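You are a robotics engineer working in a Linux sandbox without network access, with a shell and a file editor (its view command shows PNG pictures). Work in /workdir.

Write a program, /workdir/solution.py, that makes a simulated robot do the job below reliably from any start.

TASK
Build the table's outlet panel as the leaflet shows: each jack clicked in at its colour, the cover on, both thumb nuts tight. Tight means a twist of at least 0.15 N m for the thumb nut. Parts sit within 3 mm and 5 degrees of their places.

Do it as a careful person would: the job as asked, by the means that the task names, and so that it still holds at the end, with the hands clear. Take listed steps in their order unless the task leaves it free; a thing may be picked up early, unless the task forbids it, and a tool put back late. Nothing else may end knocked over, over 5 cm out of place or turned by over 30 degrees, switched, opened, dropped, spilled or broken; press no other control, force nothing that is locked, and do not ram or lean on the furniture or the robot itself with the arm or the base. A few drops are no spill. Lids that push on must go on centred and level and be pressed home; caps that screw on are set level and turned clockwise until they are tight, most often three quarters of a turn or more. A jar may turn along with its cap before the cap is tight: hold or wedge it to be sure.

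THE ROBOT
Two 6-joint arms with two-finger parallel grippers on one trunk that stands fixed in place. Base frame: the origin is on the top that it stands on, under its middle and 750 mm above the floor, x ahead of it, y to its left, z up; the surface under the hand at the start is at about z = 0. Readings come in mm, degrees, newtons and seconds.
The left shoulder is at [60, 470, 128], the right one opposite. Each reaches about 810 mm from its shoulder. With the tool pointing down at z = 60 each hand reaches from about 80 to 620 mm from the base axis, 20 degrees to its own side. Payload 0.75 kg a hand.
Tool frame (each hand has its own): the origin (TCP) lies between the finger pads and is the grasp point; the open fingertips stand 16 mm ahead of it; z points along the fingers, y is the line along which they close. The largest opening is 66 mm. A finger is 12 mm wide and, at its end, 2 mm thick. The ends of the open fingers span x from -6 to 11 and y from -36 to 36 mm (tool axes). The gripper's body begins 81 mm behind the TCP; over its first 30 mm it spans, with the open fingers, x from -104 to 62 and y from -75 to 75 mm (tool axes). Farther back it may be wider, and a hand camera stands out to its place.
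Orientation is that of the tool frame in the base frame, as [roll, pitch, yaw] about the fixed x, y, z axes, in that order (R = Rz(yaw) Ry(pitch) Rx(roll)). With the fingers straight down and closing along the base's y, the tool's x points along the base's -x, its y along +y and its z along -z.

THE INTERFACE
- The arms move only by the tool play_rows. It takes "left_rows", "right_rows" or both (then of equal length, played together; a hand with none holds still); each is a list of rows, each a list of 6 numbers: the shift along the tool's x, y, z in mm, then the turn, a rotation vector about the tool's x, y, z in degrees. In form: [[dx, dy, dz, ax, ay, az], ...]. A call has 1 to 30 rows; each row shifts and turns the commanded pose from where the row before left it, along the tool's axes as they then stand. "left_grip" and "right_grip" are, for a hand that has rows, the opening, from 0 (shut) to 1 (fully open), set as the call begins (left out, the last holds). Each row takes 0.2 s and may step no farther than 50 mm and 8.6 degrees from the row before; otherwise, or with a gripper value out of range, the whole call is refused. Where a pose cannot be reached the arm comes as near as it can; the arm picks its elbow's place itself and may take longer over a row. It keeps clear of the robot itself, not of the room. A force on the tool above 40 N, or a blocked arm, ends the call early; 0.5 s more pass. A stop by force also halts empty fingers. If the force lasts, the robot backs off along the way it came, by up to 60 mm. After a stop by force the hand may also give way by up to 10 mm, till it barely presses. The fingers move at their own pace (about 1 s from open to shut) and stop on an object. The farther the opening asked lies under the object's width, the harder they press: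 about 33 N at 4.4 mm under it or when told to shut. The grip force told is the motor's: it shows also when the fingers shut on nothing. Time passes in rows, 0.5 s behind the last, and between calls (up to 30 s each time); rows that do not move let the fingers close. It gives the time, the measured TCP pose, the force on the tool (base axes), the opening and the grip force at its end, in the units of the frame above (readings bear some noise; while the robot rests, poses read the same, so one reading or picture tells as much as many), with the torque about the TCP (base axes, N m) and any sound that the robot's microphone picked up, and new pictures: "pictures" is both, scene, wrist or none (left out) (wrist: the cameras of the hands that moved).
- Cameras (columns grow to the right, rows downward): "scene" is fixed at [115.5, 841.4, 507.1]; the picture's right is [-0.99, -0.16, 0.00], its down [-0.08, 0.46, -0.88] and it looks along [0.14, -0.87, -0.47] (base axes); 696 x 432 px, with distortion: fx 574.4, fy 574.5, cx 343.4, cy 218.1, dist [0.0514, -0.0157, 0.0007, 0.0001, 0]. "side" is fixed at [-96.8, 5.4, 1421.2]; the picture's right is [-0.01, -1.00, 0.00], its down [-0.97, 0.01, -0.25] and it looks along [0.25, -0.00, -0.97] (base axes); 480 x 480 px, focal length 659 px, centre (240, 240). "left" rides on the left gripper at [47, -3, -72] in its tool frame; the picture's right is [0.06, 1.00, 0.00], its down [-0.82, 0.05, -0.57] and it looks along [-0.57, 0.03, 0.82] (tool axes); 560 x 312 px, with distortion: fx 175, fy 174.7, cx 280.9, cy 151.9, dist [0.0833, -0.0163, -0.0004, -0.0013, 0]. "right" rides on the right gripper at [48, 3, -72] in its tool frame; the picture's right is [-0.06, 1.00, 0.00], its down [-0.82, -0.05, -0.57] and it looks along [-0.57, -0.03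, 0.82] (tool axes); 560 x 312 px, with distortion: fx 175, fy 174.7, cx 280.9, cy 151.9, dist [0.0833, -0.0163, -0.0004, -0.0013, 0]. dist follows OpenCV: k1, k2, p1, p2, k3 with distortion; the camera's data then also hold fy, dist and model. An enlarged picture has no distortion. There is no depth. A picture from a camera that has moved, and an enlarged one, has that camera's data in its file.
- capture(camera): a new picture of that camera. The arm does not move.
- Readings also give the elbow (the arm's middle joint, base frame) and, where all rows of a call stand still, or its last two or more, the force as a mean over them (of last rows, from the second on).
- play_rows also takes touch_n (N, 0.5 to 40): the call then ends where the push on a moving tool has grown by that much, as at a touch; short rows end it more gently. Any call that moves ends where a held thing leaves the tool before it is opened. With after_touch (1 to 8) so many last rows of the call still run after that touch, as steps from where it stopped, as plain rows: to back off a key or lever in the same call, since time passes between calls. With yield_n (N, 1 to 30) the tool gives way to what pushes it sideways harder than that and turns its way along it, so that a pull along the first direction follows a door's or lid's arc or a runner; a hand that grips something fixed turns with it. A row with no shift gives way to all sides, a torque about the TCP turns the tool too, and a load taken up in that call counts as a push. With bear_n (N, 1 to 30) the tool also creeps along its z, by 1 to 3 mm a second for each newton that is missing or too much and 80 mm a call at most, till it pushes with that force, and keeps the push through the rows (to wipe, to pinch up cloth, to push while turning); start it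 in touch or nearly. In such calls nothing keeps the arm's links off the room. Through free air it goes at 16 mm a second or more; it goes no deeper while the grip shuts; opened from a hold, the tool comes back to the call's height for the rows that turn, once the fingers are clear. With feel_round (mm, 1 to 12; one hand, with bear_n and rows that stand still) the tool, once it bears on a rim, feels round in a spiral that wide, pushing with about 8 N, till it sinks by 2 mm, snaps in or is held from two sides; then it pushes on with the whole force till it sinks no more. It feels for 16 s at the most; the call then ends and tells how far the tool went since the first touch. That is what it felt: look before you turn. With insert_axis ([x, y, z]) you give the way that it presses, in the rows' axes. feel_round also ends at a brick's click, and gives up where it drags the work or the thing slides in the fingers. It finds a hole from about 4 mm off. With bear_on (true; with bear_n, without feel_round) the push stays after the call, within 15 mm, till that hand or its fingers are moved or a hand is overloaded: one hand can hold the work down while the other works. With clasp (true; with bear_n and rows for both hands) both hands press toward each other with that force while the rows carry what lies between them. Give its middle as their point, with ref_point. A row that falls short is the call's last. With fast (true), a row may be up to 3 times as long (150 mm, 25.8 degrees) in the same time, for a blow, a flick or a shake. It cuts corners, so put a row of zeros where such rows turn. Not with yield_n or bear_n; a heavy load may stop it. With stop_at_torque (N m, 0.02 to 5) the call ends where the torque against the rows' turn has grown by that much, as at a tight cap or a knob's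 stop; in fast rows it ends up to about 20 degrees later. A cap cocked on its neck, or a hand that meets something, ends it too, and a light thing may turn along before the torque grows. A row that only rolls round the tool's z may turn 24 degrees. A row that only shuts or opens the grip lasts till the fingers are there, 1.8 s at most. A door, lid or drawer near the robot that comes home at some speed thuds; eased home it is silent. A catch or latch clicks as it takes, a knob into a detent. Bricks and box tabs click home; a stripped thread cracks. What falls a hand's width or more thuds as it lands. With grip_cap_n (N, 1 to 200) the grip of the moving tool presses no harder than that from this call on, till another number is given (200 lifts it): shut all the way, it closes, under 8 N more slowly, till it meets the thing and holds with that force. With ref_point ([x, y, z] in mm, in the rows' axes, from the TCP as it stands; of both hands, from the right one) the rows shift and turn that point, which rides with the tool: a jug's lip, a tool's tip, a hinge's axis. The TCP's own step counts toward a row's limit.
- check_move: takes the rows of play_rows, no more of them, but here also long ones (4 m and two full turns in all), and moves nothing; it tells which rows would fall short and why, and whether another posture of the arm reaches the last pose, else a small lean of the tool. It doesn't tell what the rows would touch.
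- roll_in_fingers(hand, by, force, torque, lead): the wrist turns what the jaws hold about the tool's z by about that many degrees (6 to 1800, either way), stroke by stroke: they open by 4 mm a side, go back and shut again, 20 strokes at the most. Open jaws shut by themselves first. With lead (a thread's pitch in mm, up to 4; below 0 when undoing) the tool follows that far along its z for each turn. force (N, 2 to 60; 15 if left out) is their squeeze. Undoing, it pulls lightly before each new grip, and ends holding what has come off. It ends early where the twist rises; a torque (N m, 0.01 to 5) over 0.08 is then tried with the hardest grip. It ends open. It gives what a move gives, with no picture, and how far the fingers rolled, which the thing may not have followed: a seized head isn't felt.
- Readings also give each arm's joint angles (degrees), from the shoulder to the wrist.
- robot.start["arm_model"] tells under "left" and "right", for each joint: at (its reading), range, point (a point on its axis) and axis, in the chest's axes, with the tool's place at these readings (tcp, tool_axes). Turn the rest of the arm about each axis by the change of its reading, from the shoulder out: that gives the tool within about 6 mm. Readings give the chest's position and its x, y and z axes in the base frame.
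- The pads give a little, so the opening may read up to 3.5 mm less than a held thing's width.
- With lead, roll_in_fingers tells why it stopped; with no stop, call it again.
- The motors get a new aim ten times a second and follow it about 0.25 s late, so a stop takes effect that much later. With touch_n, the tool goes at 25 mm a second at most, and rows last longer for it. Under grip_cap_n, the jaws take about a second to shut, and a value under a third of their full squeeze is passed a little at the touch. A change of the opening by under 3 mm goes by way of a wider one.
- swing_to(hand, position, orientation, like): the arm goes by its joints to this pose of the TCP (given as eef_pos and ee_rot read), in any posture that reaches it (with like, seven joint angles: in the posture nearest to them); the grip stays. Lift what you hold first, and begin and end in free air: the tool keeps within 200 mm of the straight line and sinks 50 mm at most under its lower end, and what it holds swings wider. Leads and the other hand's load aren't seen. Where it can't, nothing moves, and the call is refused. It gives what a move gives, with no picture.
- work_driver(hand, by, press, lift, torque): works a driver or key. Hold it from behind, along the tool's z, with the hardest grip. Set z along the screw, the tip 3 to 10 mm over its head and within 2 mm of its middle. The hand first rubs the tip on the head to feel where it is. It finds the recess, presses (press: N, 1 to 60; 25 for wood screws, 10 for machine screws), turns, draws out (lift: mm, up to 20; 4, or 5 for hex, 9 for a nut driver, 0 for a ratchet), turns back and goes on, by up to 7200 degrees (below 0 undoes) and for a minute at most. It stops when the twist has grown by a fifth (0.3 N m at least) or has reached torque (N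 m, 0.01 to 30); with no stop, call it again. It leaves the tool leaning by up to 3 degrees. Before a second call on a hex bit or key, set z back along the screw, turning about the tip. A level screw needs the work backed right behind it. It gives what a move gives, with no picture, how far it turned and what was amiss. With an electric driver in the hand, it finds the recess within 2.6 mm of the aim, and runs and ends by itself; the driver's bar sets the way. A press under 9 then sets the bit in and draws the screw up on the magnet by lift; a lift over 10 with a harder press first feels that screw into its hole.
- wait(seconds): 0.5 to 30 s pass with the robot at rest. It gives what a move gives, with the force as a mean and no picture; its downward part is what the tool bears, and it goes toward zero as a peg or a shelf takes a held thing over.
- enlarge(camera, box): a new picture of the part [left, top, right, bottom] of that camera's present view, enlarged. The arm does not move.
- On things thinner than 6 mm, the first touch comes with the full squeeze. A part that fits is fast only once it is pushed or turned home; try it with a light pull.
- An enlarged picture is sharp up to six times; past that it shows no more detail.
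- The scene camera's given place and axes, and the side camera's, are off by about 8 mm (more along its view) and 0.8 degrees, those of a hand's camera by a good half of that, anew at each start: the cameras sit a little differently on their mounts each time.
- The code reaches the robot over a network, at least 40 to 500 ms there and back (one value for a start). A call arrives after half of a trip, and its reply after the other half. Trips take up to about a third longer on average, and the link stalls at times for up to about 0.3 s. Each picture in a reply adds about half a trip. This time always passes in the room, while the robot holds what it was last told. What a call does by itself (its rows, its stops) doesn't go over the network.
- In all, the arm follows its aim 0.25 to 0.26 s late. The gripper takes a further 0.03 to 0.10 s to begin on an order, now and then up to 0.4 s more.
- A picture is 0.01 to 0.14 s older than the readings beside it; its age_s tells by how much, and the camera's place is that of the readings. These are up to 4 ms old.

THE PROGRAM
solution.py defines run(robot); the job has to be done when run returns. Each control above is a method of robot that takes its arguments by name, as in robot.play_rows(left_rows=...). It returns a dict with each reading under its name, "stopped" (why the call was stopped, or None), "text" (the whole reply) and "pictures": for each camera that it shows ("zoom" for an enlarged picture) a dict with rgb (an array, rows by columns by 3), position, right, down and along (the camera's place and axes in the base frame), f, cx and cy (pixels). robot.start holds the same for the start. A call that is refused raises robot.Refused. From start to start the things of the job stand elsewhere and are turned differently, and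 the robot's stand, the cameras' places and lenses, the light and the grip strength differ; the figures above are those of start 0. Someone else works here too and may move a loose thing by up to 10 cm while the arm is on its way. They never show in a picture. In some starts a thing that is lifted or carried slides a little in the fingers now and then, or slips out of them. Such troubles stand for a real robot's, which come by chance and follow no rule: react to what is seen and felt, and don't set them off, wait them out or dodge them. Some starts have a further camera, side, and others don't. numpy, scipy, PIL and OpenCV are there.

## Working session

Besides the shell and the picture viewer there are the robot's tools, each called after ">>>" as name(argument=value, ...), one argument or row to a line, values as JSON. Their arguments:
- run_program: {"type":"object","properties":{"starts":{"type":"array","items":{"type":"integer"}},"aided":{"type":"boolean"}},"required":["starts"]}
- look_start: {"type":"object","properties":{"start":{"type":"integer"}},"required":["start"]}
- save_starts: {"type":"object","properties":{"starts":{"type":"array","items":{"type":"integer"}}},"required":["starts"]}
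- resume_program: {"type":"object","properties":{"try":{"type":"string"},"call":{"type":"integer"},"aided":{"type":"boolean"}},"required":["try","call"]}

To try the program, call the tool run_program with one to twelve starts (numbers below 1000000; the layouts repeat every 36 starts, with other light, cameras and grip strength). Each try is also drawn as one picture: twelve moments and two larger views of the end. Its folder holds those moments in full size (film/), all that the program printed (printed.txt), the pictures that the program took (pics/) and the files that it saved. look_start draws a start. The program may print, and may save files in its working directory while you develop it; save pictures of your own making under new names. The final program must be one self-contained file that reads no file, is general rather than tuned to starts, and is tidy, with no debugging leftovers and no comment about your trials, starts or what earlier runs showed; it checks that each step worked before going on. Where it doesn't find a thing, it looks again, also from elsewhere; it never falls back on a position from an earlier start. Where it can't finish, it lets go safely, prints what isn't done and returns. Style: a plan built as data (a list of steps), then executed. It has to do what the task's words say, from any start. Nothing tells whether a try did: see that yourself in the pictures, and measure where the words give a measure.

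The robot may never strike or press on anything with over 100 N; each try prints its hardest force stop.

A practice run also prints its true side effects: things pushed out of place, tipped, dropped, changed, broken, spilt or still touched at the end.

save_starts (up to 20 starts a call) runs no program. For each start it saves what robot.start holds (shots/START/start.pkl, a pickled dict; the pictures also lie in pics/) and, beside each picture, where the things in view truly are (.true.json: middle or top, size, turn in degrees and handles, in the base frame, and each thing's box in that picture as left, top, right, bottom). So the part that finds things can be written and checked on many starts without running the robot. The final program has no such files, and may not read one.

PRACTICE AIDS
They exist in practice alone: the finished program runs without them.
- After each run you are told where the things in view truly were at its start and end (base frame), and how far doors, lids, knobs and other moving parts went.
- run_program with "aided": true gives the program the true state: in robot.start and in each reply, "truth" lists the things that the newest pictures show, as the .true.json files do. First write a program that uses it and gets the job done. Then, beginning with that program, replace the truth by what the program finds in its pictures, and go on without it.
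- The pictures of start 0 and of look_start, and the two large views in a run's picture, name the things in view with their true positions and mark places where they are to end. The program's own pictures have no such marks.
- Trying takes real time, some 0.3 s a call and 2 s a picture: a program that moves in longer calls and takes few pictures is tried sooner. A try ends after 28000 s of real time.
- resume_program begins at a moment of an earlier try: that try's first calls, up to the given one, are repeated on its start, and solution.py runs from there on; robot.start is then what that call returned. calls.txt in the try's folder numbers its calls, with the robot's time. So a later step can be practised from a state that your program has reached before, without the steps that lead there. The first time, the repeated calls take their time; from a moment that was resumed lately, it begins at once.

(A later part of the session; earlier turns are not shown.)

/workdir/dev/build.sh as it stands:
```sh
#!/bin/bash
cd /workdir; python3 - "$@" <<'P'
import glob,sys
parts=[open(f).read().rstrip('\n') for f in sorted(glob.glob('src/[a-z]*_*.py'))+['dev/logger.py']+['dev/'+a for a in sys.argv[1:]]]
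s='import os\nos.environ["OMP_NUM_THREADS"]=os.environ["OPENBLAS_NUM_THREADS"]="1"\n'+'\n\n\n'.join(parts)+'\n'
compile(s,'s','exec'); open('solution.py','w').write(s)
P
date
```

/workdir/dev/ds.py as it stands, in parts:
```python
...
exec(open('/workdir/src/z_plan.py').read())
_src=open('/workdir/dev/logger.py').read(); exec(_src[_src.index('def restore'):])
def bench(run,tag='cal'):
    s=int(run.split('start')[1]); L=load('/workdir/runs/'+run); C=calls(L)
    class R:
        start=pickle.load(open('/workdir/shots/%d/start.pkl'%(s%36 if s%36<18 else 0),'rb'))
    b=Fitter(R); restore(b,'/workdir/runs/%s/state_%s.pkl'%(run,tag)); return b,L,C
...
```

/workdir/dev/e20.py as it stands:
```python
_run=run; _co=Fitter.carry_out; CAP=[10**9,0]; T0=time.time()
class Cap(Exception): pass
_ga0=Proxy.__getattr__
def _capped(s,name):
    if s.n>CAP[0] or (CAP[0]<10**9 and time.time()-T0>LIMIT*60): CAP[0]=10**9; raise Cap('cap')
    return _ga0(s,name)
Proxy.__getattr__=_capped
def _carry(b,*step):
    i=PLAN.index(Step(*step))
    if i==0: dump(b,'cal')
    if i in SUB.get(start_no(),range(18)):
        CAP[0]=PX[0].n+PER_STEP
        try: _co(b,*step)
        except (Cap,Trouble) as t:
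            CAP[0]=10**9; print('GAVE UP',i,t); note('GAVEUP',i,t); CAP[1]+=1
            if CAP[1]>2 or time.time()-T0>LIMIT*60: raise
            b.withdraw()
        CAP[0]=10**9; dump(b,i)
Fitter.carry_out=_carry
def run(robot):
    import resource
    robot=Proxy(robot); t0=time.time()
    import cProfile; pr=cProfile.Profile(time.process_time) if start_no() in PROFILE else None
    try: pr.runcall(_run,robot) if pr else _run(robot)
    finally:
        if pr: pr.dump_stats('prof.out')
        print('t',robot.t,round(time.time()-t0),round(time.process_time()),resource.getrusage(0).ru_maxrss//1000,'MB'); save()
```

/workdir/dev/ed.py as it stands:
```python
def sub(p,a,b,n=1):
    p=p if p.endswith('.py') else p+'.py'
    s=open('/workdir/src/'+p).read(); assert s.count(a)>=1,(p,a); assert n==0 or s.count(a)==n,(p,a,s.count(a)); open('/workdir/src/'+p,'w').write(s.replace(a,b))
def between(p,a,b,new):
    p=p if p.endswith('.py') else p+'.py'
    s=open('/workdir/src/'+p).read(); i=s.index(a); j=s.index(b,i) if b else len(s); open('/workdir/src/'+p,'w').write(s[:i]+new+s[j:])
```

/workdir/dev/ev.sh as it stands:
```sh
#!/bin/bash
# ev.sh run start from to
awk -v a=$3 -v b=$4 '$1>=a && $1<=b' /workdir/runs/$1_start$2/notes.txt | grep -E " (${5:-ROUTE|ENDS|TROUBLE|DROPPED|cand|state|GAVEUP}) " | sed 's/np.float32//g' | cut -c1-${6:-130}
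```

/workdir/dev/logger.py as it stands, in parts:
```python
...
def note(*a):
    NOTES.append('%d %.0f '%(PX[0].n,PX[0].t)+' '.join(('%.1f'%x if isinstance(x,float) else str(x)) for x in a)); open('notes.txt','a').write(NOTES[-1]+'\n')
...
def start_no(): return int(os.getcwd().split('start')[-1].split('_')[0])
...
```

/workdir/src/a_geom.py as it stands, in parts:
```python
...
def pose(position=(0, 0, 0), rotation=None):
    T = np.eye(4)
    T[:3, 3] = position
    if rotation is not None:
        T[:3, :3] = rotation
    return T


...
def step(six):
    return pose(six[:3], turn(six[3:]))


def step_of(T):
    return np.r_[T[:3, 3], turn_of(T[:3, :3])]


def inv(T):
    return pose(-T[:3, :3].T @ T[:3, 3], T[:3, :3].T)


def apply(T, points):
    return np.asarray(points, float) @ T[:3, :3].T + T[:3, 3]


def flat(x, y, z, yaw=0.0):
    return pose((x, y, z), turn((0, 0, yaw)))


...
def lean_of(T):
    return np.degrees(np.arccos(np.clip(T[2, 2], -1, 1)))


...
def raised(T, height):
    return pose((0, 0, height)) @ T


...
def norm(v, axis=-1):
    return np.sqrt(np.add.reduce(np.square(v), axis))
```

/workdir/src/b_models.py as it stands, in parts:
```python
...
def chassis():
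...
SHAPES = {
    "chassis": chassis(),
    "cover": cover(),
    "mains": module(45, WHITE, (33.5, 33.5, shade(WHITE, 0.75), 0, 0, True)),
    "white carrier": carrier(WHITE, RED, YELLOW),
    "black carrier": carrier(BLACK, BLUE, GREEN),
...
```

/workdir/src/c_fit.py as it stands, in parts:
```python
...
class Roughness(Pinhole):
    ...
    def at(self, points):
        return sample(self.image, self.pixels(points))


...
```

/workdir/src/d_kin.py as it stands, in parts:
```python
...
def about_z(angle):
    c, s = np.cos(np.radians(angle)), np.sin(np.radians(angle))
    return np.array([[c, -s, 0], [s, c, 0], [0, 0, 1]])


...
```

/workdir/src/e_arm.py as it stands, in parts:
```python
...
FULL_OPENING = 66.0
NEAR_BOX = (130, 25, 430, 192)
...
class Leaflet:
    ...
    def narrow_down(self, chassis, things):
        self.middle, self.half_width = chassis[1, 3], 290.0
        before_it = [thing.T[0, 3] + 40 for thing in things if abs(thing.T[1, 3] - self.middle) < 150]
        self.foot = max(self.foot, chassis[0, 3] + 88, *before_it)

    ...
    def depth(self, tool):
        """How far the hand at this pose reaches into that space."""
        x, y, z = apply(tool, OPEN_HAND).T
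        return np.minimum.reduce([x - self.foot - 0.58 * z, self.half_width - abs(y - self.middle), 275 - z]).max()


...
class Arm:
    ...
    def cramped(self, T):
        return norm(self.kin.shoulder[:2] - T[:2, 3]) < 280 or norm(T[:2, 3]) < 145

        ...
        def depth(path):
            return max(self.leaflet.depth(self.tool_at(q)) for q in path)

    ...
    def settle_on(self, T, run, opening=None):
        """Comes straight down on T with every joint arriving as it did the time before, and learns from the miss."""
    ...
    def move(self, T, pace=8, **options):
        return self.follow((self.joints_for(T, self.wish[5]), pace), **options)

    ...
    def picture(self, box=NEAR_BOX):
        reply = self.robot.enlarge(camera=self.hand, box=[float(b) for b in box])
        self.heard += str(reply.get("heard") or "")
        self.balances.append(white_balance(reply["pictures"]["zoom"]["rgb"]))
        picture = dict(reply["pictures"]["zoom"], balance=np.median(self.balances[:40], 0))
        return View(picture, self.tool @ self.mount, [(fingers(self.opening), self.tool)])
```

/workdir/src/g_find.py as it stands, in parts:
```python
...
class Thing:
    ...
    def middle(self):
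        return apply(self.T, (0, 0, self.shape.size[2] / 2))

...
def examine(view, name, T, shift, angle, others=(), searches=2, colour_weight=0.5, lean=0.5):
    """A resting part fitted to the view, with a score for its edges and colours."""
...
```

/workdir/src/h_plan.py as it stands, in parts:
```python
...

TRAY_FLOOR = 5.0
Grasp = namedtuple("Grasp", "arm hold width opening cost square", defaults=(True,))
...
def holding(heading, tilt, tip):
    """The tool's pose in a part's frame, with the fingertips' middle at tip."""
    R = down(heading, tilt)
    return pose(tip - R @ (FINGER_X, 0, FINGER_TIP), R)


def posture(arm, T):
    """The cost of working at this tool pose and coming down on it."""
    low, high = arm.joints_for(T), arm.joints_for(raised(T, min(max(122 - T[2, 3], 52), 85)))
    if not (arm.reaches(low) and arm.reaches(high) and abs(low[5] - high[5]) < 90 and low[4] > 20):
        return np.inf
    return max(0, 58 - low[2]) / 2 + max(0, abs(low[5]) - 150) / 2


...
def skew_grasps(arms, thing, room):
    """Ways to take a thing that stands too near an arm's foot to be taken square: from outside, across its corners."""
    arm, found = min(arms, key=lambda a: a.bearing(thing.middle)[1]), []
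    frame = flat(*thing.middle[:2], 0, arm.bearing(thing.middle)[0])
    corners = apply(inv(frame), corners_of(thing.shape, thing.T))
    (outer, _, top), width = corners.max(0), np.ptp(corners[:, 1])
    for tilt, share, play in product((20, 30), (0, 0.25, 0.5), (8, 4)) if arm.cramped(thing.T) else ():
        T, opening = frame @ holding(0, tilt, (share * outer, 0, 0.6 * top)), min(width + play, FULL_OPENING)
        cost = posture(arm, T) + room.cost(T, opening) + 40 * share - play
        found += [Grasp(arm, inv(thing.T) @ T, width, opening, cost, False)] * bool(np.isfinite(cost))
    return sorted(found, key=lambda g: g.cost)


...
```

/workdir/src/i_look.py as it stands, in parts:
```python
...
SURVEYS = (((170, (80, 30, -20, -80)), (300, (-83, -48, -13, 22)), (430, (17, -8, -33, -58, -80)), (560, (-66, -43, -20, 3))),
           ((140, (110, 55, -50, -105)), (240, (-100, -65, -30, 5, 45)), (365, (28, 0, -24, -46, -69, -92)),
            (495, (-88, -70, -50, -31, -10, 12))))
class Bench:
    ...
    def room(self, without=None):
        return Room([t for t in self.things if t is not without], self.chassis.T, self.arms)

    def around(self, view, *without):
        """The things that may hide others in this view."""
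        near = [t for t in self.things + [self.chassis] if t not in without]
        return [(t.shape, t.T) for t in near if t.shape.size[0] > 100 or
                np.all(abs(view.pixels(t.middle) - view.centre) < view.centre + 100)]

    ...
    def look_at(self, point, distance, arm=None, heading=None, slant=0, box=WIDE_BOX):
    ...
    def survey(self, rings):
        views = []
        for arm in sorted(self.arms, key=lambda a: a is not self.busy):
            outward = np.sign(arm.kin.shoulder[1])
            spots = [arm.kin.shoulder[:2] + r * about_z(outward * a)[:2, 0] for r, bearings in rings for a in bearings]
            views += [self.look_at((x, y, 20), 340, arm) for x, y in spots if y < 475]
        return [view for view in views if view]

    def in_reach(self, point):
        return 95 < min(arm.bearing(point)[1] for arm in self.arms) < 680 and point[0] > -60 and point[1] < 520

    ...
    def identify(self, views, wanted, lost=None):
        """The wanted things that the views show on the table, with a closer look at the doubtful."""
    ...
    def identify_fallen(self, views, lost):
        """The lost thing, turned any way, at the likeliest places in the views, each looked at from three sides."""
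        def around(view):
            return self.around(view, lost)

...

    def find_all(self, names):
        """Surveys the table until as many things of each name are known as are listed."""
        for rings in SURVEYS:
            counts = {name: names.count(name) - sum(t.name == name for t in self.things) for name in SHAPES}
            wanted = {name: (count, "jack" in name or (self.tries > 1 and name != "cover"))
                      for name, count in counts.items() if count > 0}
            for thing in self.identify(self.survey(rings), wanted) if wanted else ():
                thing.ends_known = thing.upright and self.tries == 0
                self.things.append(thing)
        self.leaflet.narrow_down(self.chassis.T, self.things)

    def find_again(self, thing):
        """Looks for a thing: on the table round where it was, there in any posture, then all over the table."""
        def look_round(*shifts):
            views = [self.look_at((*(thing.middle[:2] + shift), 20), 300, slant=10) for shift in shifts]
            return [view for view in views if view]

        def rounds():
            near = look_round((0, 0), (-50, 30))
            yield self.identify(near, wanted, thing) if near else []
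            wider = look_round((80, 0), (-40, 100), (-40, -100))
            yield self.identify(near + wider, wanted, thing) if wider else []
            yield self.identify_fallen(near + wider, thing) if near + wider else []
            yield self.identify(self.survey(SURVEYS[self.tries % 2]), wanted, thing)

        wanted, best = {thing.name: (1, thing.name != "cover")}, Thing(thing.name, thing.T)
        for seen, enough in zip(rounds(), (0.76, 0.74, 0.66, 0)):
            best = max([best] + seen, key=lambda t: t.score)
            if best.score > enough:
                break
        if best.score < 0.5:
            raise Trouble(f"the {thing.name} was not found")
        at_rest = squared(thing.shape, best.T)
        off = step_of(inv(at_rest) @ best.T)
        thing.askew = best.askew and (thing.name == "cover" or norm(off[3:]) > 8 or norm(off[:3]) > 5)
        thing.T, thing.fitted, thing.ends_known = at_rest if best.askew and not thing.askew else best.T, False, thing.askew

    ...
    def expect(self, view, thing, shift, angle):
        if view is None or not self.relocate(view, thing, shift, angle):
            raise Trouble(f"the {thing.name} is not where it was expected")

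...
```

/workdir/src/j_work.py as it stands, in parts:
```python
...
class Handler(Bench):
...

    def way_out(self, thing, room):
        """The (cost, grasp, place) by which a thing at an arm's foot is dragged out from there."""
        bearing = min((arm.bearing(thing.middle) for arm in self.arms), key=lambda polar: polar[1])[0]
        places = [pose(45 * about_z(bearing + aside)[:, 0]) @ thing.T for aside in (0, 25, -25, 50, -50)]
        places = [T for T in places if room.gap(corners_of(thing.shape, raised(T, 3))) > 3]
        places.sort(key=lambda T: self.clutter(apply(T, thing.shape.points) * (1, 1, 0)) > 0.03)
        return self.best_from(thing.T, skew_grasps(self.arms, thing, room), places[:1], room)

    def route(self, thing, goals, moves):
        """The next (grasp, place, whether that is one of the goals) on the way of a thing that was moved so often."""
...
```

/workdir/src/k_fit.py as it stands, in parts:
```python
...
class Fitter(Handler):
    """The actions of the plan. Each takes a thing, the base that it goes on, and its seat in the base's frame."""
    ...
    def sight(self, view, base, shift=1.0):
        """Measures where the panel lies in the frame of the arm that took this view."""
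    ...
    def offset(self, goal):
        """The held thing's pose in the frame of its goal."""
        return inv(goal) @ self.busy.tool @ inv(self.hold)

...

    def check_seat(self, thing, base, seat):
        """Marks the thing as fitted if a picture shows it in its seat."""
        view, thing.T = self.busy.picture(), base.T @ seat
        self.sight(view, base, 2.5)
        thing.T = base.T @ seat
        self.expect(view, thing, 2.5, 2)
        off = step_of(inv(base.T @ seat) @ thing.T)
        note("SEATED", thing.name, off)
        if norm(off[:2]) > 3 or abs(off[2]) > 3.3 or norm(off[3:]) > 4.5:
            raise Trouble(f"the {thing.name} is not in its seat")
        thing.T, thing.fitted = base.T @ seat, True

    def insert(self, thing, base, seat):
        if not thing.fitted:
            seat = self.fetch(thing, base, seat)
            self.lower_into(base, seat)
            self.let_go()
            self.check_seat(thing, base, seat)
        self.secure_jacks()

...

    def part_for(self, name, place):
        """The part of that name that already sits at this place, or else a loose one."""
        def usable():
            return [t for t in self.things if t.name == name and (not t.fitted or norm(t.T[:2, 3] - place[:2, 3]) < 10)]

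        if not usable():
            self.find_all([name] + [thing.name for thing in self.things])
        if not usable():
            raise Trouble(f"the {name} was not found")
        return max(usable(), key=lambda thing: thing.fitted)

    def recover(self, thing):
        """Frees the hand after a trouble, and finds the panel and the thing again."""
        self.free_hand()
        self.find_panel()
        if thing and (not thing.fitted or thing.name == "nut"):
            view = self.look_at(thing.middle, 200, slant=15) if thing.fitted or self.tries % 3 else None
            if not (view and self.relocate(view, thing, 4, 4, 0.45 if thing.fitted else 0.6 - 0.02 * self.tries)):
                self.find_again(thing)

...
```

```bash
cd /workdir/dev; cat > /tmp/ed2.py <<'E'
import sys; sys.path.insert(0,'/workdir/dev')
from ed import *
# barrier check
between('k_fit','    def check_seat','        off = step_of(inv(base.T @ seat) @ thing.T)','''    def check_seat(self, thing, base, seat):
        """Marks the thing as fitted if a picture shows it in its seat.

        The thin barrier is looked at from its broad side, which shows whether one of its ends stands on a wall."""
        thin = thing.name == "barrier"
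        view = thin and self.look_at(apply(base.T @ seat, (0, 0, 16)), 140, self.busy, slant=35, box=NEAR_BOX)
        view, thing.T = view or self.busy.picture(), base.T @ seat
        self.sight(view, base, 2.5)
        leaning = [base.T @ seat @ step((0, 0, abs(roll) / 3, roll, 0, 0)) for roll in ((0, -15, 15) if thin else (0,))]
        thing.T = max(leaning, key=lambda T: examine(view, thing.name, T, 1.5, 1, self.around(view, thing)).score)
        self.expect(view, thing, 2.5, 2)
''')
# whole-table search in any posture
between('i_look','    def find_all','        if best.score < 0.5','''    def find_all(self, names):
        """Surveys the table until as many things of each name are known as are listed, or all spots were looked at."""
        for rings in SURVEYS:
            counts = {name: names.count(name) - sum(t.name == name for t in self.things) for name in SHAPES}
            wanted = {name: (count, "jack" in name) for name, count in counts.items() if count > 0}
            for thing in self.identify(self.survey(rings), wanted) if wanted else ():
                thing.ends_known = thing.upright
                self.things.append(thing)
        self.leaflet.narrow_down(self.chassis.T, self.things)

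    def find_again(self, thing):
        """Looks for a thing round where it was, then all over the table: each time resting flat, then in any posture."""
        def look_round(*shifts):
            views = [self.look_at((*(thing.middle[:2] + shift), 20), 300, slant=10) for shift in shifts if thing in self.things]
            return [view for view in views if view]

        def rounds():
            near = look_round((0, 0), (-50, 30))
            yield self.identify(near, wanted, thing) if near else []
            wider = look_round((80, 0), (-40, 100), (-40, -100))
            yield self.identify(near + wider, wanted, thing) if wider else []
            yield self.identify_fallen(near + wider, thing) if near + wider else []
            all_over = self.survey(SURVEYS[self.tries % 2])
            yield self.identify(all_over, wanted, thing)
            yield self.identify_fallen(all_over, thing) if thing.name != "cover" else []

        wanted, best = {thing.name: (1, thing.name != "cover")}, Thing(thing.name, thing.T)
        for seen, enough in zip(rounds(), (0.76, 0.74, 0.66, 0.66, 0)):
            best = max([best] + seen, key=lambda t: t.score)
            if best.score > enough:
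                break
''')
between('k_fit','    def part_for','    def recover','''    def part_for(self, name, place):
        """The part of that name that already sits at this place, or else a loose one, which may have to be looked for."""
        usable = [t for t in self.things if t.name == name and (not t.fitted or norm(t.T[:2, 3] - place[:2, 3]) < 10)]
        if not usable:
            usable = [Thing(name, place)]
            self.find_again(usable[0])
            self.things += usable
        return max(usable, key=lambda thing: thing.fitted)

''')
# far things
sub('i_look','< 680 and point','< 750 and point')
sub('h_plan','''    """Ways to take a thing that stands too near an arm's foot to be taken square: from outside, across its corners."""''','''    """Ways to take a thing across its corners that stands too near an arm's foot, or too far off, to be taken square."""''')
sub('h_plan','''    for tilt, share, play in product((20, 30), (0, 0.25, 0.5), (8, 4)) if arm.cramped(thing.T) else ():
        T, opening = frame @ holding(0, tilt, (share * outer, 0, 0.6 * top)), min(width + play, FULL_OPENING)''','''    tilts = (20, 30) if arm.cramped(thing.T) else (-30, -40, -50, -60) if arm.bearing(thing.middle)[1] > FAR_OFF else ()
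    for tilt, share, play in product(tilts, (0, 0.25, 0.5), (8, 4)):
        T = frame @ holding(0, tilt, (np.sign(tilt) * share * outer, 0, 0.6 * top))
        opening = min(width + play, FULL_OPENING)''')
sub('h_plan','TRAY_FLOOR = 5.0','TRAY_FLOOR, FAR_OFF = 5.0, 610.0')
between('j_work','    def way_out','        places = [T for T in places if room.gap','''    def way_out(self, thing, room):
        """The (cost, grasp, place) by which a thing is dragged out from an arm's foot, or in from far off."""
        bearing, distance = min((arm.bearing(thing.middle) for arm in self.arms), key=lambda polar: polar[1])
        stroke = -60 if distance > FAR_OFF else 45
        places = [pose(stroke * about_z(bearing + aside)[:, 0]) @ thing.T for aside in (0, 25, -25, 50, -50)]
''')
E
python3 /tmp/ed2.py; cat > t118.py <<'E'
from ds import *
b,L,C=bench('032_start49','cal'); a=b.arms[0]
print(b.leaflet.__dict__,b.chassis.T[:3,3])
for tilt in (0,-20,-30,-40,-50,-60,-70):
    for hd,sg in((0,1),(180,-1)):
        r=max([r for r in range(300,820,5) if np.isfinite(posture(a,flat(60+r,470,0)@holding(hd,sg*tilt,np.array((0,0,18.)))))]+[0]); print(tilt,hd,r,end=' | ')
print()
b.leaflet.foot,b.leaflet.middle,b.leaflet.half_width=518,-161,290
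b.clutter=lambda p:0.; b.permits=lambda g,T:True; b.things=[t for t in b.things if norm(t.T[:2,3]-(600,100))>170]
import time
for name in('mains','fuse','nut','red jack','end block'):
  for at in((636,64),(660,50),(600,30),(655,250)):
    out=[]
    for yaw in (88,20,50):
        t=Thing(name,flat(*at,0,yaw)); b.things.append(t); t0=time.time()
        g,goal,last=b.route(t,[b.chassis.T@flat(-76.9,0,8,k) for k in(0,180)],0); b.things.pop()
        out.append(None if g is None else (g.arm.hand[0],round(lean_of(t.T@g.hold)-180),round(g.cost),g.square,round(lean_of(goal)),round(b.leaflet.depth(t.T@g.hold)),round(time.time()-t0,1)))
    print(name,at,round(a.bearing(at)[1]),out)
E
python3 t118.py
```

```text
{'foot': 485.0, 'middle': -60.0, 'half_width': 340.0} [ 357.11 -167.03    0.  ]
0 0 555 | 0 180 0 | -20 0 635 | -20 180 0 | -30 0 670 | -30 180 0 | -40 0 710 | -40 180 0 | -50 0 740 | -50 180 0 | -60 0 0 | -60 180 0 | -70 0 0 | -70 180 0 | 
mains (636, 64) 705 [('l', -50, 91, True, 0, 101, 0.1), ('l', -50, 76, True, 0, 76, 0.1), ('l', -40, 78, True, 0, 87, 0.4)]
mains (660, 50) 732 [None, None, ('l', -50, 94, True, 0, 108, 0.2)]
mains (600, 30) 697 [('l', -50, 71, True, 0, 71, 0.1), ('l', -45, 83, True, 0, 91, 0.4), ('l', -40, 68, True, 0, 76, 0.4)]
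mains (655, 250) 634 [('l', -30, 12, True, 0, -44, 0.2), ('l', -30, 13, True, 0, -2, 0.2), ('l', -30, 12, True, 0, -62, 0.2)]
fuse (636, 64) 705 [('l', -50, 91, True, 0, 101, 0.1), ('l', -50, 76, True, 0, 76, 0.1), ('l', -45, 75, True, 0, 87, 0.4)]
fuse (660, 50) 732 [None, None, ('l', -50, 94, True, 0, 108, 0.1)]
fuse (600, 30) 697 [('l', -50, 71, True, 0, 71, 0.1), ('l', -50, 81, True, 0, 91, 0.4), ('l', -40, 68, True, 0, 76, 0.4)]
fuse (655, 250) 634 [('l', -30, 12, True, 0, -44, 0.2), ('l', -30, 16, True, 0, -93, 0.2), ('l', -30, 12, True, 0, -35, 0.2)]
nut (636, 64) 705 [('l', -40, 64, False, 0, 94, 0.2), ('l', -40, 64, False, 0, 94, 0.2), ('l', -40, 64, False, 0, 94, 0.8)]
nut (660, 50) 732 [None, None, None]
nut (600, 30) 697 [('l', -40, 49, False, 0, 76, 0.2), ('l', -40, 49, False, 0, 76, 0.4), ('l', -40, 49, False, 0, 76, 1.3)]
nut (655, 250) 634 [('l', -30, -4, False, 0, -35, 2.0), ('l', -30, -4, False, 0, -35, 2.6), ('l', -30, -4, False, 0, -35, 2.1)]
red jack (636, 64) 705 [('l', -50, 92, True, 0, 101, 0.1), ('l', -50, 78, True, 0, 78, 0.1), ('l', -45, 78, True, 0, 90, 0.6)]
red jack (660, 50) 732 [None, None, ('l', -50, 95, True, 0, 108, 0.1)]
red jack (600, 30) 697 [('l', -50, 74, True, 0, 74, 0.1), ('l', -45, 84, True, 0, 91, 0.2), ('l', -40, 69, True, 0, 76, 0.7)]
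red jack (655, 250) 634 [('l', -30, 12, True, 0, -44, 0.3), ('l', -30, 13, True, 0, -2, 0.4), ('l', -30, 12, True, 0, -35, 0.3)]
end block (636, 64) 705 [('l', -50, 91, True, 0, 101, 0.1), ('l', -50, 77, True, 0, 77, 0.1), ('l', -40, 79, True, 0, 89, 0.5)]
end block (660, 50) 732 [None, None, ('l', -50, 95, True, 0, 108, 0.1)]
end block (600, 30) 697 [('l', -50, 72, True, 0, 72, 0.1), ('l', -45, 83, True, 0, 91, 0.3), ('l', -40, 68, True, 0, 76, 0.4)]
end block (655, 250) 634 [('l', -30, 12, True, 0, -44, 0.2), ('l', -30, 16, True, 0, -93, 0.2), ('l', -30, 12, True, 0, -35, 0.2)]
```

```bash
cd /workdir; cat > dev/sub.py <<'E'
SUB={s:[0] for s in (30,33,60,61,62)}
SUB.update({35:[0,1,2],32:[15,17]})
DROP={}
PER_STEP=500; LIMIT=14; PROFILE=[]
_sk=Fitter.sinks
def _sinks(b,goal,gates):
    if b.held.name=='barrier' and b.tries<2 and start_no()>=60:
        goal=goal@pose((0,(3,-3)[start_no()%2],0)); b.busy.settle_on(raised(goal@b.hold,17),24)
        b.busy.move(raised(goal@b.hold,-4),3); note('FORCED',step_of(b.offset(goal)),b.grasp.width)
        return True
    return _sk(b,goal,gates)
Fitter.sinks=_sinks
_pf=Fitter.part_for
def _part(b,name,place):
    if name=='nut' and start_no()==32 and not hasattr(b,'hid'):
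        b.hid=1
        for t in b.things:
            if t.name=='nut': t.name='blank'
    return _pf(b,name,place)
Fitter.part_for=_part
E
dev/build.sh e20.py sub.py
```

```text
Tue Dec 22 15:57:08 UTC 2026
```

>>> run_program(
  starts=[30,32,33,35,60,61,62],
)

```text
start 30: the program ran to its end; ended at 406 s after 274 calls; force stops 0; side effects: none; picture: runs/035_start30/film.png
truly, at the start (base frame, mm): outlet chassis middle [431.0, -76.0, 27.0], turned -87.0 degrees; mains module middle [553.0, 344.0, 18.0], turned -64.0 degrees; jack carrier middle [557.0, 245.0, 18.0], turned -140.0 degrees; video module middle [149.0, -18.0, 18.0], turned 169.0 degrees; jack carrier middle [101.0, 126.0, 18.0], turned 58.0 degrees; fuse module middle [404.0, 172.0, 23.0], turned -176.0 degrees; mains module middle [195.0, 166.0, 18.0], turned -5.0 degrees; blank module middle [317.0, 317.0, 23.0], turned 107.0 degrees; charger module middle [185.0, 255.0, 18.0], turned -29.0 degrees; barrier middle [300.0, 180.0, 21.0], turned -90.0 degrees; end block middle [455.0, -438.0, 21.0], turned -46.0 degrees; end block middle [559.0, -419.0, 16.0], turned 101.0 degrees; outlet cover middle [294.0, -75.0, 12.0], turned -91.0 degrees; data jack middle [340.0, -402.0, 18.0], turned 91.0 degrees; data jack middle [187.0, -310.0, 13.0], turned -93.0 degrees; data jack middle [301.0, -508.0, 13.0], turned -124.0 degrees
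truly, at the end (base frame, mm): outlet chassis middle [431.0, -76.0, 27.0], turned -87.0 degrees; mains module middle [553.0, 344.0, 18.0], turned -64.0 degrees; jack carrier middle [557.0, 245.0, 18.0], turned -140.0 degrees; video module middle [149.0, -18.0, 18.0], turned 169.0 degrees; jack carrier middle [101.0, 126.0, 18.0], turned 58.0 degrees; fuse module middle [404.0, 172.0, 23.0], turned -176.0 degrees; mains module middle [195.0, 166.0, 18.0], turned -5.0 degrees; blank module middle [317.0, 317.0, 23.0], turned 107.0 degrees; charger module middle [185.0, 255.0, 18.0], turned -29.0 degrees; barrier middle [431.0, -76.0, 24.0], turned -87.0 degrees; end block middle [455.0, -438.0, 21.0], turned -46.0 degrees; end block middle [559.0, -419.0, 16.0], turned 101.0 degrees; outlet cover middle [294.0, -75.0, 12.0], turned -91.0 degrees; data jack middle [340.0, -402.0, 18.0], turned 91.0 degrees; data jack middle [187.0, -310.0, 13.0], turned -93.0 degrees; data jack middle [301.0, -508.0, 13.0], turned -124.0 degrees
Trouble: the barrier is not in its seat.
The outlet panel is built.
t 405.9 406 44 295 MB

start 32: the program ran to its end; ended at 950 s after 546 calls; force stops 0; side effects: none; picture: runs/035_start32/film.png
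truly, at the start (base frame, mm): outlet chassis middle [389.0, -229.0, 27.0], turned -92.0 degrees; mains module middle [309.0, 95.0, 23.0], turned 143.0 degrees; jack carrier middle [554.0, 157.0, 18.0], turned -124.0 degrees; video module middle [503.0, -192.0, 18.0], turned -110.0 degrees; jack carrier middle [126.0, 77.0, 18.0], turned -151.0 degrees; fuse module middle [212.0, -94.0, 18.0], turned 31.0 degrees; mains module middle [380.0, 30.0, 23.0], turned -90.0 degrees; blank module middle [141.0, 185.0, 18.0], turned -18.0 degrees; charger module middle [146.0, 5.0, 18.0], turned 102.0 degrees; barrier middle [300.0, 30.0, 21.0], turned -90.0 degrees; end block middle [173.0, -332.0, 16.0], turned -131.0 degrees; end block middle [559.0, -563.0, 16.0], turned -143.0 degrees; outlet cover middle [291.0, -211.0, 12.0], turned -90.0 degrees; data jack middle [176.0, -564.0, 13.0], turned -98.0 degrees; data jack middle [274.0, -494.0, 18.0], turned 166.0 degrees; data jack middle [242.0, -657.0, 13.0], turned -130.0 degrees
truly, at the end (base frame, mm): outlet chassis middle [389.0, -229.0, 27.0], turned -92.0 degrees; mains module middle [309.0, 95.0, 23.0], turned 143.0 degrees; jack carrier middle [554.0, 157.0, 18.0], turned -124.0 degrees; video module middle [503.0, -192.0, 18.0], turned -110.0 degrees; jack carrier middle [126.0, 77.0, 18.0], turned -151.0 degrees; fuse module middle [212.0, -94.0, 18.0], turned 31.0 degrees; mains module middle [380.0, 30.0, 23.0], turned -90.0 degrees; blank module middle [141.0, 185.0, 18.0], turned -18.0 degrees; charger module middle [146.0, 5.0, 18.0], turned 102.0 degrees; barrier middle [300.0, 30.0, 21.0], turned -90.0 degrees; end block middle [173.0, -332.0, 16.0], turned -131.0 degrees; end block middle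 [559.0, -563.0, 16.0], turned -143.0 degrees; outlet cover middle [388.0, -229.0, 31.0], turned 87.0 degrees; data jack middle [176.0, -564.0, 13.0], turned -98.0 degrees; data jack middle [274.0, -494.0, 18.0], turned 166.0 degrees; data jack middle [242.0, -657.0, 13.0], turned -130.0 degrees
Trouble: the right arm was stopped: stopped in row 1 (right hand): the held thing left the tool; the commanded pose is now the measured one.
Trouble: the nut is not where it was expected.
Trouble: the nut is not where it was expected.
Trouble: the nut is not where it was expected.
GAVE UP 17 cap
Stopped: cap. Not fitted: nut.
t 950.2 845 205 765 MB

start 33: the program ran to its end; ended at 241 s after 167 calls; force stops 0; side effects: none; picture: runs/035_start33/film.png
truly, at the start (base frame, mm): outlet chassis middle [400.0, -120.0, 27.0], turned -90.0 degrees; mains module middle [95.0, 55.0, 18.0], turned 68.0 degrees; jack carrier middle [469.0, 158.0, 23.0], turned 38.0 degrees; video module middle [557.0, 216.0, 18.0], turned 66.0 degrees; jack carrier middle [551.0, 324.0, 18.0], turned 29.0 degrees; fuse module middle [487.0, 53.0, 18.0], turned 45.0 degrees; mains module middle [173.0, 85.0, 18.0], turned 51.0 degrees; blank module middle [171.0, 244.0, 18.0], turned 165.0 degrees; charger module middle [292.0, 236.0, 23.0], turned 76.0 degrees; barrier middle [300.0, 130.0, 21.0], turned -90.0 degrees; end block middle [550.0, -354.0, 16.0], turned -125.0 degrees; end block middle [431.0, -378.0, 21.0], turned -156.0 degrees; outlet cover middle [301.0, -130.0, 12.0], turned -88.0 degrees; data jack middle [349.0, -436.0, 18.0], turned 69.0 degrees; data jack middle [300.0, -367.0, 18.0], turned -90.0 degrees; data jack middle [221.0, -510.0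, 13.0], turned -50.0 degrees
truly, at the end (base frame, mm): outlet chassis middle [400.0, -120.0, 27.0], turned -90.0 degrees; mains module middle [95.0, 55.0, 18.0], turned 68.0 degrees; jack carrier middle [469.0, 157.0, 23.0], turned 38.0 degrees; video module middle [557.0, 216.0, 18.0], turned 66.0 degrees; jack carrier middle [551.0, 324.0, 18.0], turned 29.0 degrees; fuse module middle [487.0, 53.0, 18.0], turned 45.0 degrees; mains module middle [173.0, 85.0, 18.0], turned 51.0 degrees; blank module middle [171.0, 244.0, 18.0], turned 165.0 degrees; charger module middle [292.0, 235.0, 23.0], turned 76.0 degrees; barrier middle [400.0, -120.0, 24.0], turned -90.0 degrees; end block middle [550.0, -354.0, 16.0], turned -125.0 degrees; end block middle [431.0, -378.0, 21.0], turned -156.0 degrees; outlet cover middle [301.0, -130.0, 12.0], turned -88.0 degrees; data jack middle [349.0, -436.0, 18.0], turned 69.0 degrees; data jack middle [300.0, -367.0, 18.0], turned -90.0 degrees; data jack middle [221.0, -510.0, 13.0], turned -50.0 degrees
The outlet panel is built.
t 241.1 279 31 253 MB

start 35: the program ran to its end; ended at 404 s after 265 calls; force stops 0; side effects: none; picture: runs/035_start35/film.png
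truly, at the start (base frame, mm): outlet chassis middle [385.0, -161.0, 27.0], turned -89.0 degrees; mains module middle [550.0, 85.0, 18.0], turned 88.0 degrees; jack carrier middle [305.0, 125.0, 23.0], turned -144.0 degrees; video module middle [362.0, 80.0, 23.0], turned 3.0 degrees; jack carrier middle [475.0, 214.0, 23.0], turned 174.0 degrees; fuse module middle [387.0, 137.0, 23.0], turned -116.0 degrees; mains module middle [478.0, -83.0, 18.0], turned 104.0 degrees; blank module middle [132.0, 45.0, 18.0], turned -9.0 degrees; charger module middle [190.0, 38.0, 18.0], turned -96.0 degrees; barrier middle [300.0, 80.0, 21.0], turned -90.0 degrees; end block middle [453.0, -617.0, 16.0], turned -59.0 degrees; end block middle [559.0, -523.0, 16.0], turned 157.0 degrees; outlet cover middle [290.0, -181.0, 12.0], turned -89.0 degrees; data jack middle [146.0, -332.0, 13.0], turned 171.0 degrees; data jack middle [142.0, -258.0, 13.0], turned 26.0 degrees; data jack middle [199.0, -376.0, 13.0], turned -16.0 degrees
truly, at the end (base frame, mm): outlet chassis middle [385.0, -161.0, 27.0], turned -89.0 degrees; mains module middle [384.0, -84.0, 26.0], turned -89.0 degrees; jack carrier middle [305.0, 125.0, 23.0], turned -144.0 degrees; video module middle [362.0, 80.0, 23.0], turned 3.0 degrees; jack carrier middle [475.0, 214.0, 23.0], turned 174.0 degrees; fuse module middle [387.0, 137.0, 23.0], turned -116.0 degrees; mains module middle [383.0, -37.0, 26.0], turned 91.0 degrees; blank module middle [132.0, 45.0, 18.0], turned -9.0 degrees; charger module middle [190.0, 38.0, 18.0], turned -96.0 degrees; barrier middle [385.0, -161.0, 24.0], turned 91.0 degrees; end block middle [453.0, -617.0, 16.0], turned -59.0 degrees; end block middle [559.0, -523.0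, 16.0], turned 157.0 degrees; outlet cover middle [290.0, -181.0, 12.0], turned -89.0 degrees; data jack middle [146.0, -332.0, 13.0], turned 171.0 degrees; data jack middle [142.0, -258.0, 13.0], turned 26.0 degrees; data jack middle [199.0, -376.0, 13.0], turned -16.0 degrees
Trouble: the mains is not where it was expected.
The outlet panel is built.
t 403.7 432 36 254 MB

start 60: the program ran to its end; ended at 256 s after 178 calls; force stops 0; side effects: none; picture: runs/035_start60/film.png
truly, at the start (base frame, mm): outlet chassis middle [400.0, -20.0, 27.0], turned -90.0 degrees; mains module middle [140.0, 254.0, 18.0], turned -60.0 degrees; jack carrier middle [362.0, 265.0, 23.0], turned -65.0 degrees; video module middle [444.0, 344.0, 23.0], turned -159.0 degrees; jack carrier middle [309.0, 361.0, 23.0], turned -66.0 degrees; fuse module middle [557.0, 291.0, 18.0], turned 133.0 degrees; mains module middle [492.0, 33.0, 18.0], turned -78.0 degrees; blank module middle [209.0, 229.0, 18.0], turned -160.0 degrees; charger module middle [160.0, 157.0, 18.0], turned -163.0 degrees; barrier middle [300.0, 230.0, 21.0], turned -90.0 degrees; end block middle [542.0, -282.0, 16.0], turned 115.0 degrees; end block middle [122.0, -344.0, 16.0], turned 136.0 degrees; outlet cover middle [306.0, -12.0, 12.0], turned -88.0 degrees; data jack middle [276.0, -392.0, 18.0], turned 2.0 degrees; data jack middle [182.0, -136.0, 13.0], turned -28.0 degrees; data jack middle [199.0, -392.0, 13.0], turned -171.0 degrees
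truly, at the end (base frame, mm): outlet chassis middle [400.0, -20.0, 27.0], turned -90.0 degrees; mains module middle [140.0, 254.0, 18.0], turned -60.0 degrees; jack carrier middle [361.0, 266.0, 23.0], turned -65.0 degrees; video module middle [444.0, 344.0, 23.0], turned -159.0 degrees; jack carrier middle [309.0, 362.0, 23.0], turned -66.0 degrees; fuse module middle [557.0, 291.0, 18.0], turned 133.0 degrees; mains module middle [492.0, 33.0, 18.0], turned -78.0 degrees; blank module middle [209.0, 229.0, 18.0], turned -160.0 degrees; charger module middle [160.0, 157.0, 18.0], turned -163.0 degrees; barrier middle [400.0, -20.0, 24.0], turned -90.0 degrees; end block middle [542.0, -282.0, 16.0], turned 115.0 degrees; end block middle [122.0, -344.0, 16.0], turned 136.0 degrees; outlet cover middle [306.0, -12.0, 12.0], turned -88.0 degrees; data jack middle [276.0, -392.0, 18.0], turned 2.0 degrees; data jack middle [182.0, -136.0, 13.0], turned -28.0 degrees; data jack middle [199.0, -392.0, 13.0], turned -171.0 degrees
The outlet panel is built.
t 255.6 260 30 253 MB

start 61: the program ran to its end; ended at 456 s after 319 calls; force stops 0; side effects: none; picture: runs/035_start61/film.png
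truly, at the start (base frame, mm): outlet chassis middle [423.0, -17.0, 27.0], turned -93.0 degrees; mains module middle [533.0, 480.0, 18.0], turned 62.0 degrees; jack carrier middle [442.0, 238.0, 23.0], turned 137.0 degrees; video module middle [546.0, 251.0, 18.0], turned 73.0 degrees; jack carrier middle [367.0, 247.0, 23.0], turned -76.0 degrees; fuse module middle [312.0, 302.0, 23.0], turned 93.0 degrees; mains module middle [187.0, 88.0, 18.0], turned 78.0 degrees; blank module middle [122.0, 166.0, 18.0], turned 50.0 degrees; charger module middle [206.0, 220.0, 18.0], turned -96.0 degrees; barrier middle [300.0, 230.0, 21.0], turned -90.0 degrees; end block middle [508.0, -500.0, 16.0], turned 56.0 degrees; end block middle [164.0, -191.0, 16.0], turned -121.0 degrees; outlet cover middle [282.0, -24.0, 12.0], turned -90.0 degrees; data jack middle [181.0, -279.0, 13.0], turned 156.0 degrees; data jack middle [300.0, -267.0, 18.0], turned -90.0 degrees; data jack middle [254.0, -458.0, 13.0], turned 105.0 degrees
truly, at the end (base frame, mm): outlet chassis middle [423.0, -17.0, 27.0], turned -93.0 degrees; mains module middle [533.0, 480.0, 18.0], turned 62.0 degrees; jack carrier middle [442.0, 238.0, 23.0], turned 137.0 degrees; video module middle [546.0, 251.0, 18.0], turned 73.0 degrees; jack carrier middle [367.0, 247.0, 23.0], turned -76.0 degrees; fuse module middle [312.0, 302.0, 23.0], turned 93.0 degrees; mains module middle [187.0, 88.0, 18.0], turned 78.0 degrees; blank module middle [122.0, 166.0, 18.0], turned 50.0 degrees; charger module middle [206.0, 220.0, 18.0], turned -96.0 degrees; barrier middle [423.0, -16.0, 24.0], turned 87.0 degrees; end block middle [508.0, -500.0, 16.0], turned 56.0 degrees; end block middle [164.0, -191.0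, 16.0], turned -121.0 degrees; outlet cover middle [282.0, -24.0, 12.0], turned -90.0 degrees; data jack middle [181.0, -279.0, 13.0], turned 156.0 degrees; data jack middle [300.0, -267.0, 18.0], turned -90.0 degrees; data jack middle [254.0, -458.0, 13.0], turned 105.0 degrees
Trouble: the barrier is not in its seat.
Trouble: the barrier is not in its seat.
Trouble: the barrier is not where it was expected.
The outlet panel is built.
t 456.4 466 47 293 MB

start 62: the program ran to its end; ended at 251 s after 178 calls; force stops 0; side effects: none; picture: runs/035_start62/film.png
truly, at the start (base frame, mm): outlet chassis middle [389.0, -112.0, 27.0], turned -91.0 degrees; mains module middle [176.0, -3.0, 18.0], turned 35.0 degrees; jack carrier middle [449.0, 157.0, 23.0], turned 7.0 degrees; video module middle [546.0, 235.0, 18.0], turned -5.0 degrees; jack carrier middle [395.0, 270.0, 23.0], turned -170.0 degrees; fuse module middle [486.0, -55.0, 18.0], turned 56.0 degrees; mains module middle [551.0, 167.0, 18.0], turned 143.0 degrees; blank module middle [318.0, 246.0, 23.0], turned -132.0 degrees; charger module middle [199.0, 103.0, 18.0], turned 49.0 degrees; barrier middle [300.0, 130.0, 21.0], turned -90.0 degrees; end block middle [173.0, -278.0, 16.0], turned 90.0 degrees; end block middle [525.0, -422.0, 21.0], turned -175.0 degrees; outlet cover middle [285.0, -121.0, 12.0], turned -93.0 degrees; data jack middle [388.0, -479.0, 18.0], turned -100.0 degrees; data jack middle [191.0, -387.0, 13.0], turned 137.0 degrees; data jack middle [186.0, -547.0, 13.0], turned 122.0 degrees
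truly, at the end (base frame, mm): outlet chassis middle [389.0, -112.0, 27.0], turned -91.0 degrees; mains module middle [176.0, -3.0, 18.0], turned 35.0 degrees; jack carrier middle [449.0, 157.0, 23.0], turned 7.0 degrees; video module middle [546.0, 235.0, 18.0], turned -5.0 degrees; jack carrier middle [395.0, 270.0, 23.0], turned -170.0 degrees; fuse module middle [486.0, -55.0, 18.0], turned 56.0 degrees; mains module middle [551.0, 167.0, 18.0], turned 143.0 degrees; blank module middle [318.0, 246.0, 23.0], turned -132.0 degrees; charger module middle [199.0, 103.0, 18.0], turned 49.0 degrees; barrier middle [389.0, -113.0, 24.0], turned -91.0 degrees; end block middle [173.0, -278.0, 16.0], turned 90.0 degrees; end block middle [525.0, -422.0, 21.0], turned -175.0 degrees; outlet cover middle [285.0, -121.0, 12.0], turned -93.0 degrees; data jack middle [388.0, -479.0, 18.0], turned -100.0 degrees; data jack middle [191.0, -387.0, 13.0], turned 137.0 degrees; data jack middle [186.0, -547.0, 13.0], turned 122.0 degrees
Trouble: a pose is out of reach.
The outlet panel is built.
t 250.8 263 30 252 MB
```

```bash
cd /workdir; for s in 30 33 35 60 61 62; do echo == $s; dev/ev.sh 035 $s 130 9999 'SEATED|FORCED|TROUBLE|ROUTE|down' 120; done; tail -4 runs/035_start62/notes.txt; echo == 32; dev/ev.sh 035 32 200 9999 'fallen|TROUBLE|ROUTE|cand|reloc|shut|ENDS|set' 120
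```

```text
== 30
142 185 ROUTE barrier left 0 4.0 2 False [230.   0.] lean 0 0 
161 217 ROUTE barrier right 0 4.0 2 True [445.1 -75.8] lean 0 0 
184 257 down barrier [-0.2  0.2] [ 0.2 -2.3  3.6 -0.6 -0.5  0.2] [8.4, 8.1, 12.0] True
189 267 SEATED barrier [ 2.7  3.7  2.2 16.6 -0.3 -0.6]
189 267 TROUBLE the barrier is not in its seat
214 302 ROUTE barrier right -4 4.0 9 False [230.   0.] lean 16 0 
241 349 ROUTE barrier right -5 4.0 0 True [448.3 -74.9] lean 3 0 
260 384 down barrier [-0.2  0.2] [ 0.6  0.7 -0.8 -0.  -0.  -0.1] [1.6, 0.6, 5.8] True
267 394 SEATED barrier [0.1 0.4 0.3 1.4 0.9 1. ]
== 33
133 165 ROUTE barrier right -25 41.8 83 True [ 404.3 -119.8] lean 0 0 
153 218 down barrier [-0.2  0.2] [ 0.2  0.2 -1.9 -0.   0.   0.1] [1.8, 0.5, 5.9] True
160 230 SEATED barrier [-0.1  0.8  1.1 -0.2 -0.1 -0.4]
== 35
140 194 ROUTE barrier right -10 41.8 42 True [ 383.7 -162.9] lean 0 0 
165 238 down barrier [ 0.2 -0.2] [-0.6  0.  -0.6  0.1  0.2 -0. ] [3.8, 4.9, 13.0] True
172 248 SEATED barrier [ 0.6 -0.7  1.5  0.5 -0.1 -0.1]
172 248 ROUTE mains right -5 42.0 7 True [382.6 -38.9] lean 0 0 
176 256 TROUBLE the mains is not where it was expected
189 274 ROUTE mains right -5 42.0 18 True [383.7 -38.7] lean 0 0 
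205 300 down mains [-0.4  0.2] [ 0.5 -0.7  0.8 -0.  -0.1  0. ] [1.9, 3.7, 9.7] True
209 305 SEATED mains [ 0.5 -0.4  1.1 -0.1 -0.3  0.1]
209 305 ROUTE mains left -31 45.0 27 False [170. -20.] lean 1 0 
231 347 ROUTE mains right 0 42.0 2 True [383.  -86.4] lean 0 0 
252 385 down mains [ 0.2 -0.2] [-0.2 -0.   0.9  0.  -0.1 -0.1] [0.6, -2.3, 8.1] True
256 390 SEATED mains [-0.4 -0.  -0.3  0.1  0.3 -0. ]
== 60
140 192 ROUTE barrier left -20 4.0 35 True [402.6 -18.2] lean 0 0 
164 232 FORCED [ 0.2 -2.7 -0.6 -0.3  0.3  0.3] 4.0
164 232 down barrier [0.2 0.2] [ 0.4  0.5 -0.6 -0.3  0.3  0.3] [0.3, 0.2, 6.0] True
171 243 SEATED barrier [-0.1  0.3 -0.4  0.2 -0.4 -0.1]
== 61
135 165 ROUTE barrier left -20 4.0 35 True [423.5 -15.6] lean 3 0 
165 212 FORCED [-1.7 -1.8  9.1 -1.3  0.3 -0.4] 4.0
165 212 down barrier [0.2 0.2] [-1.5 -4.6  9.1 -1.3  0.3 -0.4] [2.5, -5.6, 16.1] True
172 222 SEATED barrier [  3.7  -0.7   9.2 -14.9  -0.5   2.7]
172 222 TROUBLE the barrier is not in its seat
181 234 ROUTE barrier right -25 4.0 10 True [423.8 -15.9] lean 15 0 
204 273 FORCED [ 1.6 -0.3 10.3 -0.9 -0.5  0.1] 4.0
204 273 down barrier [-0.2  0.2] [ 1.4 -3.1 10.3 -0.9 -0.5  0.1] [1.7, 4.1, 19.1] True
209 283 SEATED barrier [ -0.2  -0.9   8.1 -13.9  -0.7   2.8]
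209 283 TROUBLE the barrier is not in its seat
218 295 ROUTE barrier right -24 4.0 12 True [423.3 -15.8] lean 14 0 
222 302 TROUBLE the barrier is not where it was expected
249 343 ROUTE barrier right -27 4.0 0 False [170.   0.] lean 17 0 
278 396 ROUTE barrier right -10 4.0 14 True [424.2 -15.8] lean 2 0 
296 425 down barrier [-0.4  0. ] [ 0.9  0.4  8.3 -0.2 -0.1  0.2] [6.2, 9.2, 13.4] False
305 437 down barrier [-0.4  0. ] [ 0.3 -0.9 -1.6 -0.1 -0.1 -0.2] [7.8, 9.3, 11.3] True
312 445 SEATED barrier [ 0.3  0.9  0.8  0.3 -0.1  0.4]
== 62
131 155 ROUTE barrier right -21 41.8 66 True [ 392.2 -120. ] lean 1 0 
137 183 TROUBLE a pose is out of reach
147 200 ROUTE barrier right -25 41.8 105 True [ 393.2 -119.6] lean 5 0 
166 233 FORCED [ 3.3 -2.4  0.3 -0.7 -0.5  0.3] 41.8
166 233 down barrier [-0.4  0. ] [ 2.9  0.6  0.3 -0.7 -0.5  0.3] [3.2, 1.6, 9.4] True
171 240 SEATED barrier [-0.5  1.   1.2 -0.5 -0.1 -0.4]
171 240   chassis 0.88 [-0.5 -0.3  0.6 -0.1  0.   0.1]
171 240 reloc barrier 0.90 [-0.5  1.   1.2 -0.5 -0.1 -0.4]
171 240 SEATED barrier [-0.5  1.   1.2 -0.5 -0.1 -0.4]
171 240 state 0
== 32
211 269 ROUTE cover right 0 51.0 7 True [ 385.1 -227.3] lean 0 0 
214 278 reloc cover 0.92 [-0.5 -0.3  2.  -0.3  0.1  0.1]
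216 282 reloc cover 0.86 [-0.   0.7 -0.1 -0.   0.1  0.2]
218 285 reloc cover 0.73 [ 0.   0.2  0.3  0.7 -0.   0. ]
221 291 shut 49.9 51.0 [ 1.2 -0.2  1.1  0.2 -0.  -0.3]
243 327 reloc cover 0.73 [ 0.  -0.2  0.2  0.3 -0.1 -0.4]
333 465 fallen nut [ 350.2 -635.3   10.9] 0.93 0.97 0.77 26 True
333 465 ROUTE nut right -26 24.1 7 False [210.   0.] lean 26 0 
335 471 reloc nut 0.80 [-1.2 -0.4  0.3 -0.9  1.7 -0.2]
337 474 reloc nut 0.84 [ 0.2  0.3  0.  -0.1  0.5 -0.1]
340 479 shut 23.7 24.1 [-0.3 -2.6 -1.7 -0.   0.2  0.3]
346 492 set [ 0.7  0.9  1.4  0.5 -0.3  0.1]
356 512 cand nut [209.7  -1.9   9.7] 0.93 0.93 0
356 512 ROUTE nut right 0 24.1 5 True [392.8 -58.8] lean 0 0 
361 523 reloc nut 0.80 [ 0.1  2.7  0.2  0.   0.  -0. ]
363 526 reloc nut 0.70 [-0.1  0.5 -0.2 -0.  -0.  -0. ]
368 534 reloc nut 0.72 [ 0.   0.1 -0.2  0.  -0.   0. ]
370 537 reloc nut 0.72 [-0.3  0.2  1.  -0.  -0.  -0. ]
373 541 shut 23.9 24.1 [ 0.2 -0.1  1.5 -0.2 -0.1 -0. ]
375 544 TROUBLE the right arm was stopped: stopped in row 1 (right hand): the held thing left the tool; the commanded po
384 558 reloc nut 0.16 [13.8 -2.7  1.   0.   0.  -0. ]
391 572 cand nut [240.2   5.2  10.3] 0.39 0.31 0
400 589 cand nut [240.   4.  10.] 0.41 0.24 0
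408 605 fallen nut [239.6   7.6  14.3] 1.18 0.98 0.68 148 True
408 605 ROUTE nut right -22 24.1 4 False [210.   0.] lean 148 180 
410 630 reloc nut 0.63 [ 0.6 -0.5 -3.3  1.1 -1.  -0.2]
412 634 reloc nut 0.65 [ 0.1 -1.2  0.6  0.4  0.5  0.2]
415 638 shut 23.6 24.1 [-0.7  2.1  0.8  0.  -0.  -0.1]
421 650 set [-0.   0.9 -3.3 -0.1 -0.1 -0.1]
435 672 cand nut [210.6   0.7  10.1] 0.63 0.43 0
444 688 cand nut [210.6   0.7  10.1] 0.63 0.51 180
450 703 fallen nut [211.8   0.2  10.9] 1.34 1.25 0.75 176 True
450 703 ROUTE nut left 0 24.1 2 False [210.   0.] lean 180 180 
453 732 reloc nut 0.55 [ 1.6  0.8  0.   0.  -0.  -0. ]
455 736 reloc nut 0.29 [0.2 0.  0.7 0.  0.  0. ]
455 736 TROUBLE the nut is not where it was expected
467 756 reloc nut 0.37 [-1.4 -0.4 -0.7 -0.  -0.  -0. ]
474 770 cand nut [210.8   0.9  10.2] 0.63 0.49 180
483 786 cand nut [210.8   0.9  10.2] 0.63 0.52 180
491 803 fallen nut [212.2   1.1  11.3] 1.34 1.24 0.75 176 True
491 803 ROUTE nut left 0 24.1 -3 False [210.   0.] lean 180 180 
496 834 reloc nut 0.41 [ 0.2  0.5  0.1  0.  -0.  -0. ]
496 834 TROUBLE the nut is not where it was expected
511 864 cand nut [210.6   0.9  10.1] 0.62 0.42 0
522 883 cand nut [210.6   0.9  10.1] 0.64 0.53 180
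528 898 fallen nut [212.4   1.3  11.2] 1.33 1.25 0.75 177 True
528 898 ROUTE nut left -10 24.1 -5 False [210.   0.] lean 180 180 
533 929 reloc nut 0.43 [ 1.3 -0.4 -0.1  0.  -0.1 -0. ]
533 929 TROUBLE the nut is not where it was expected
```

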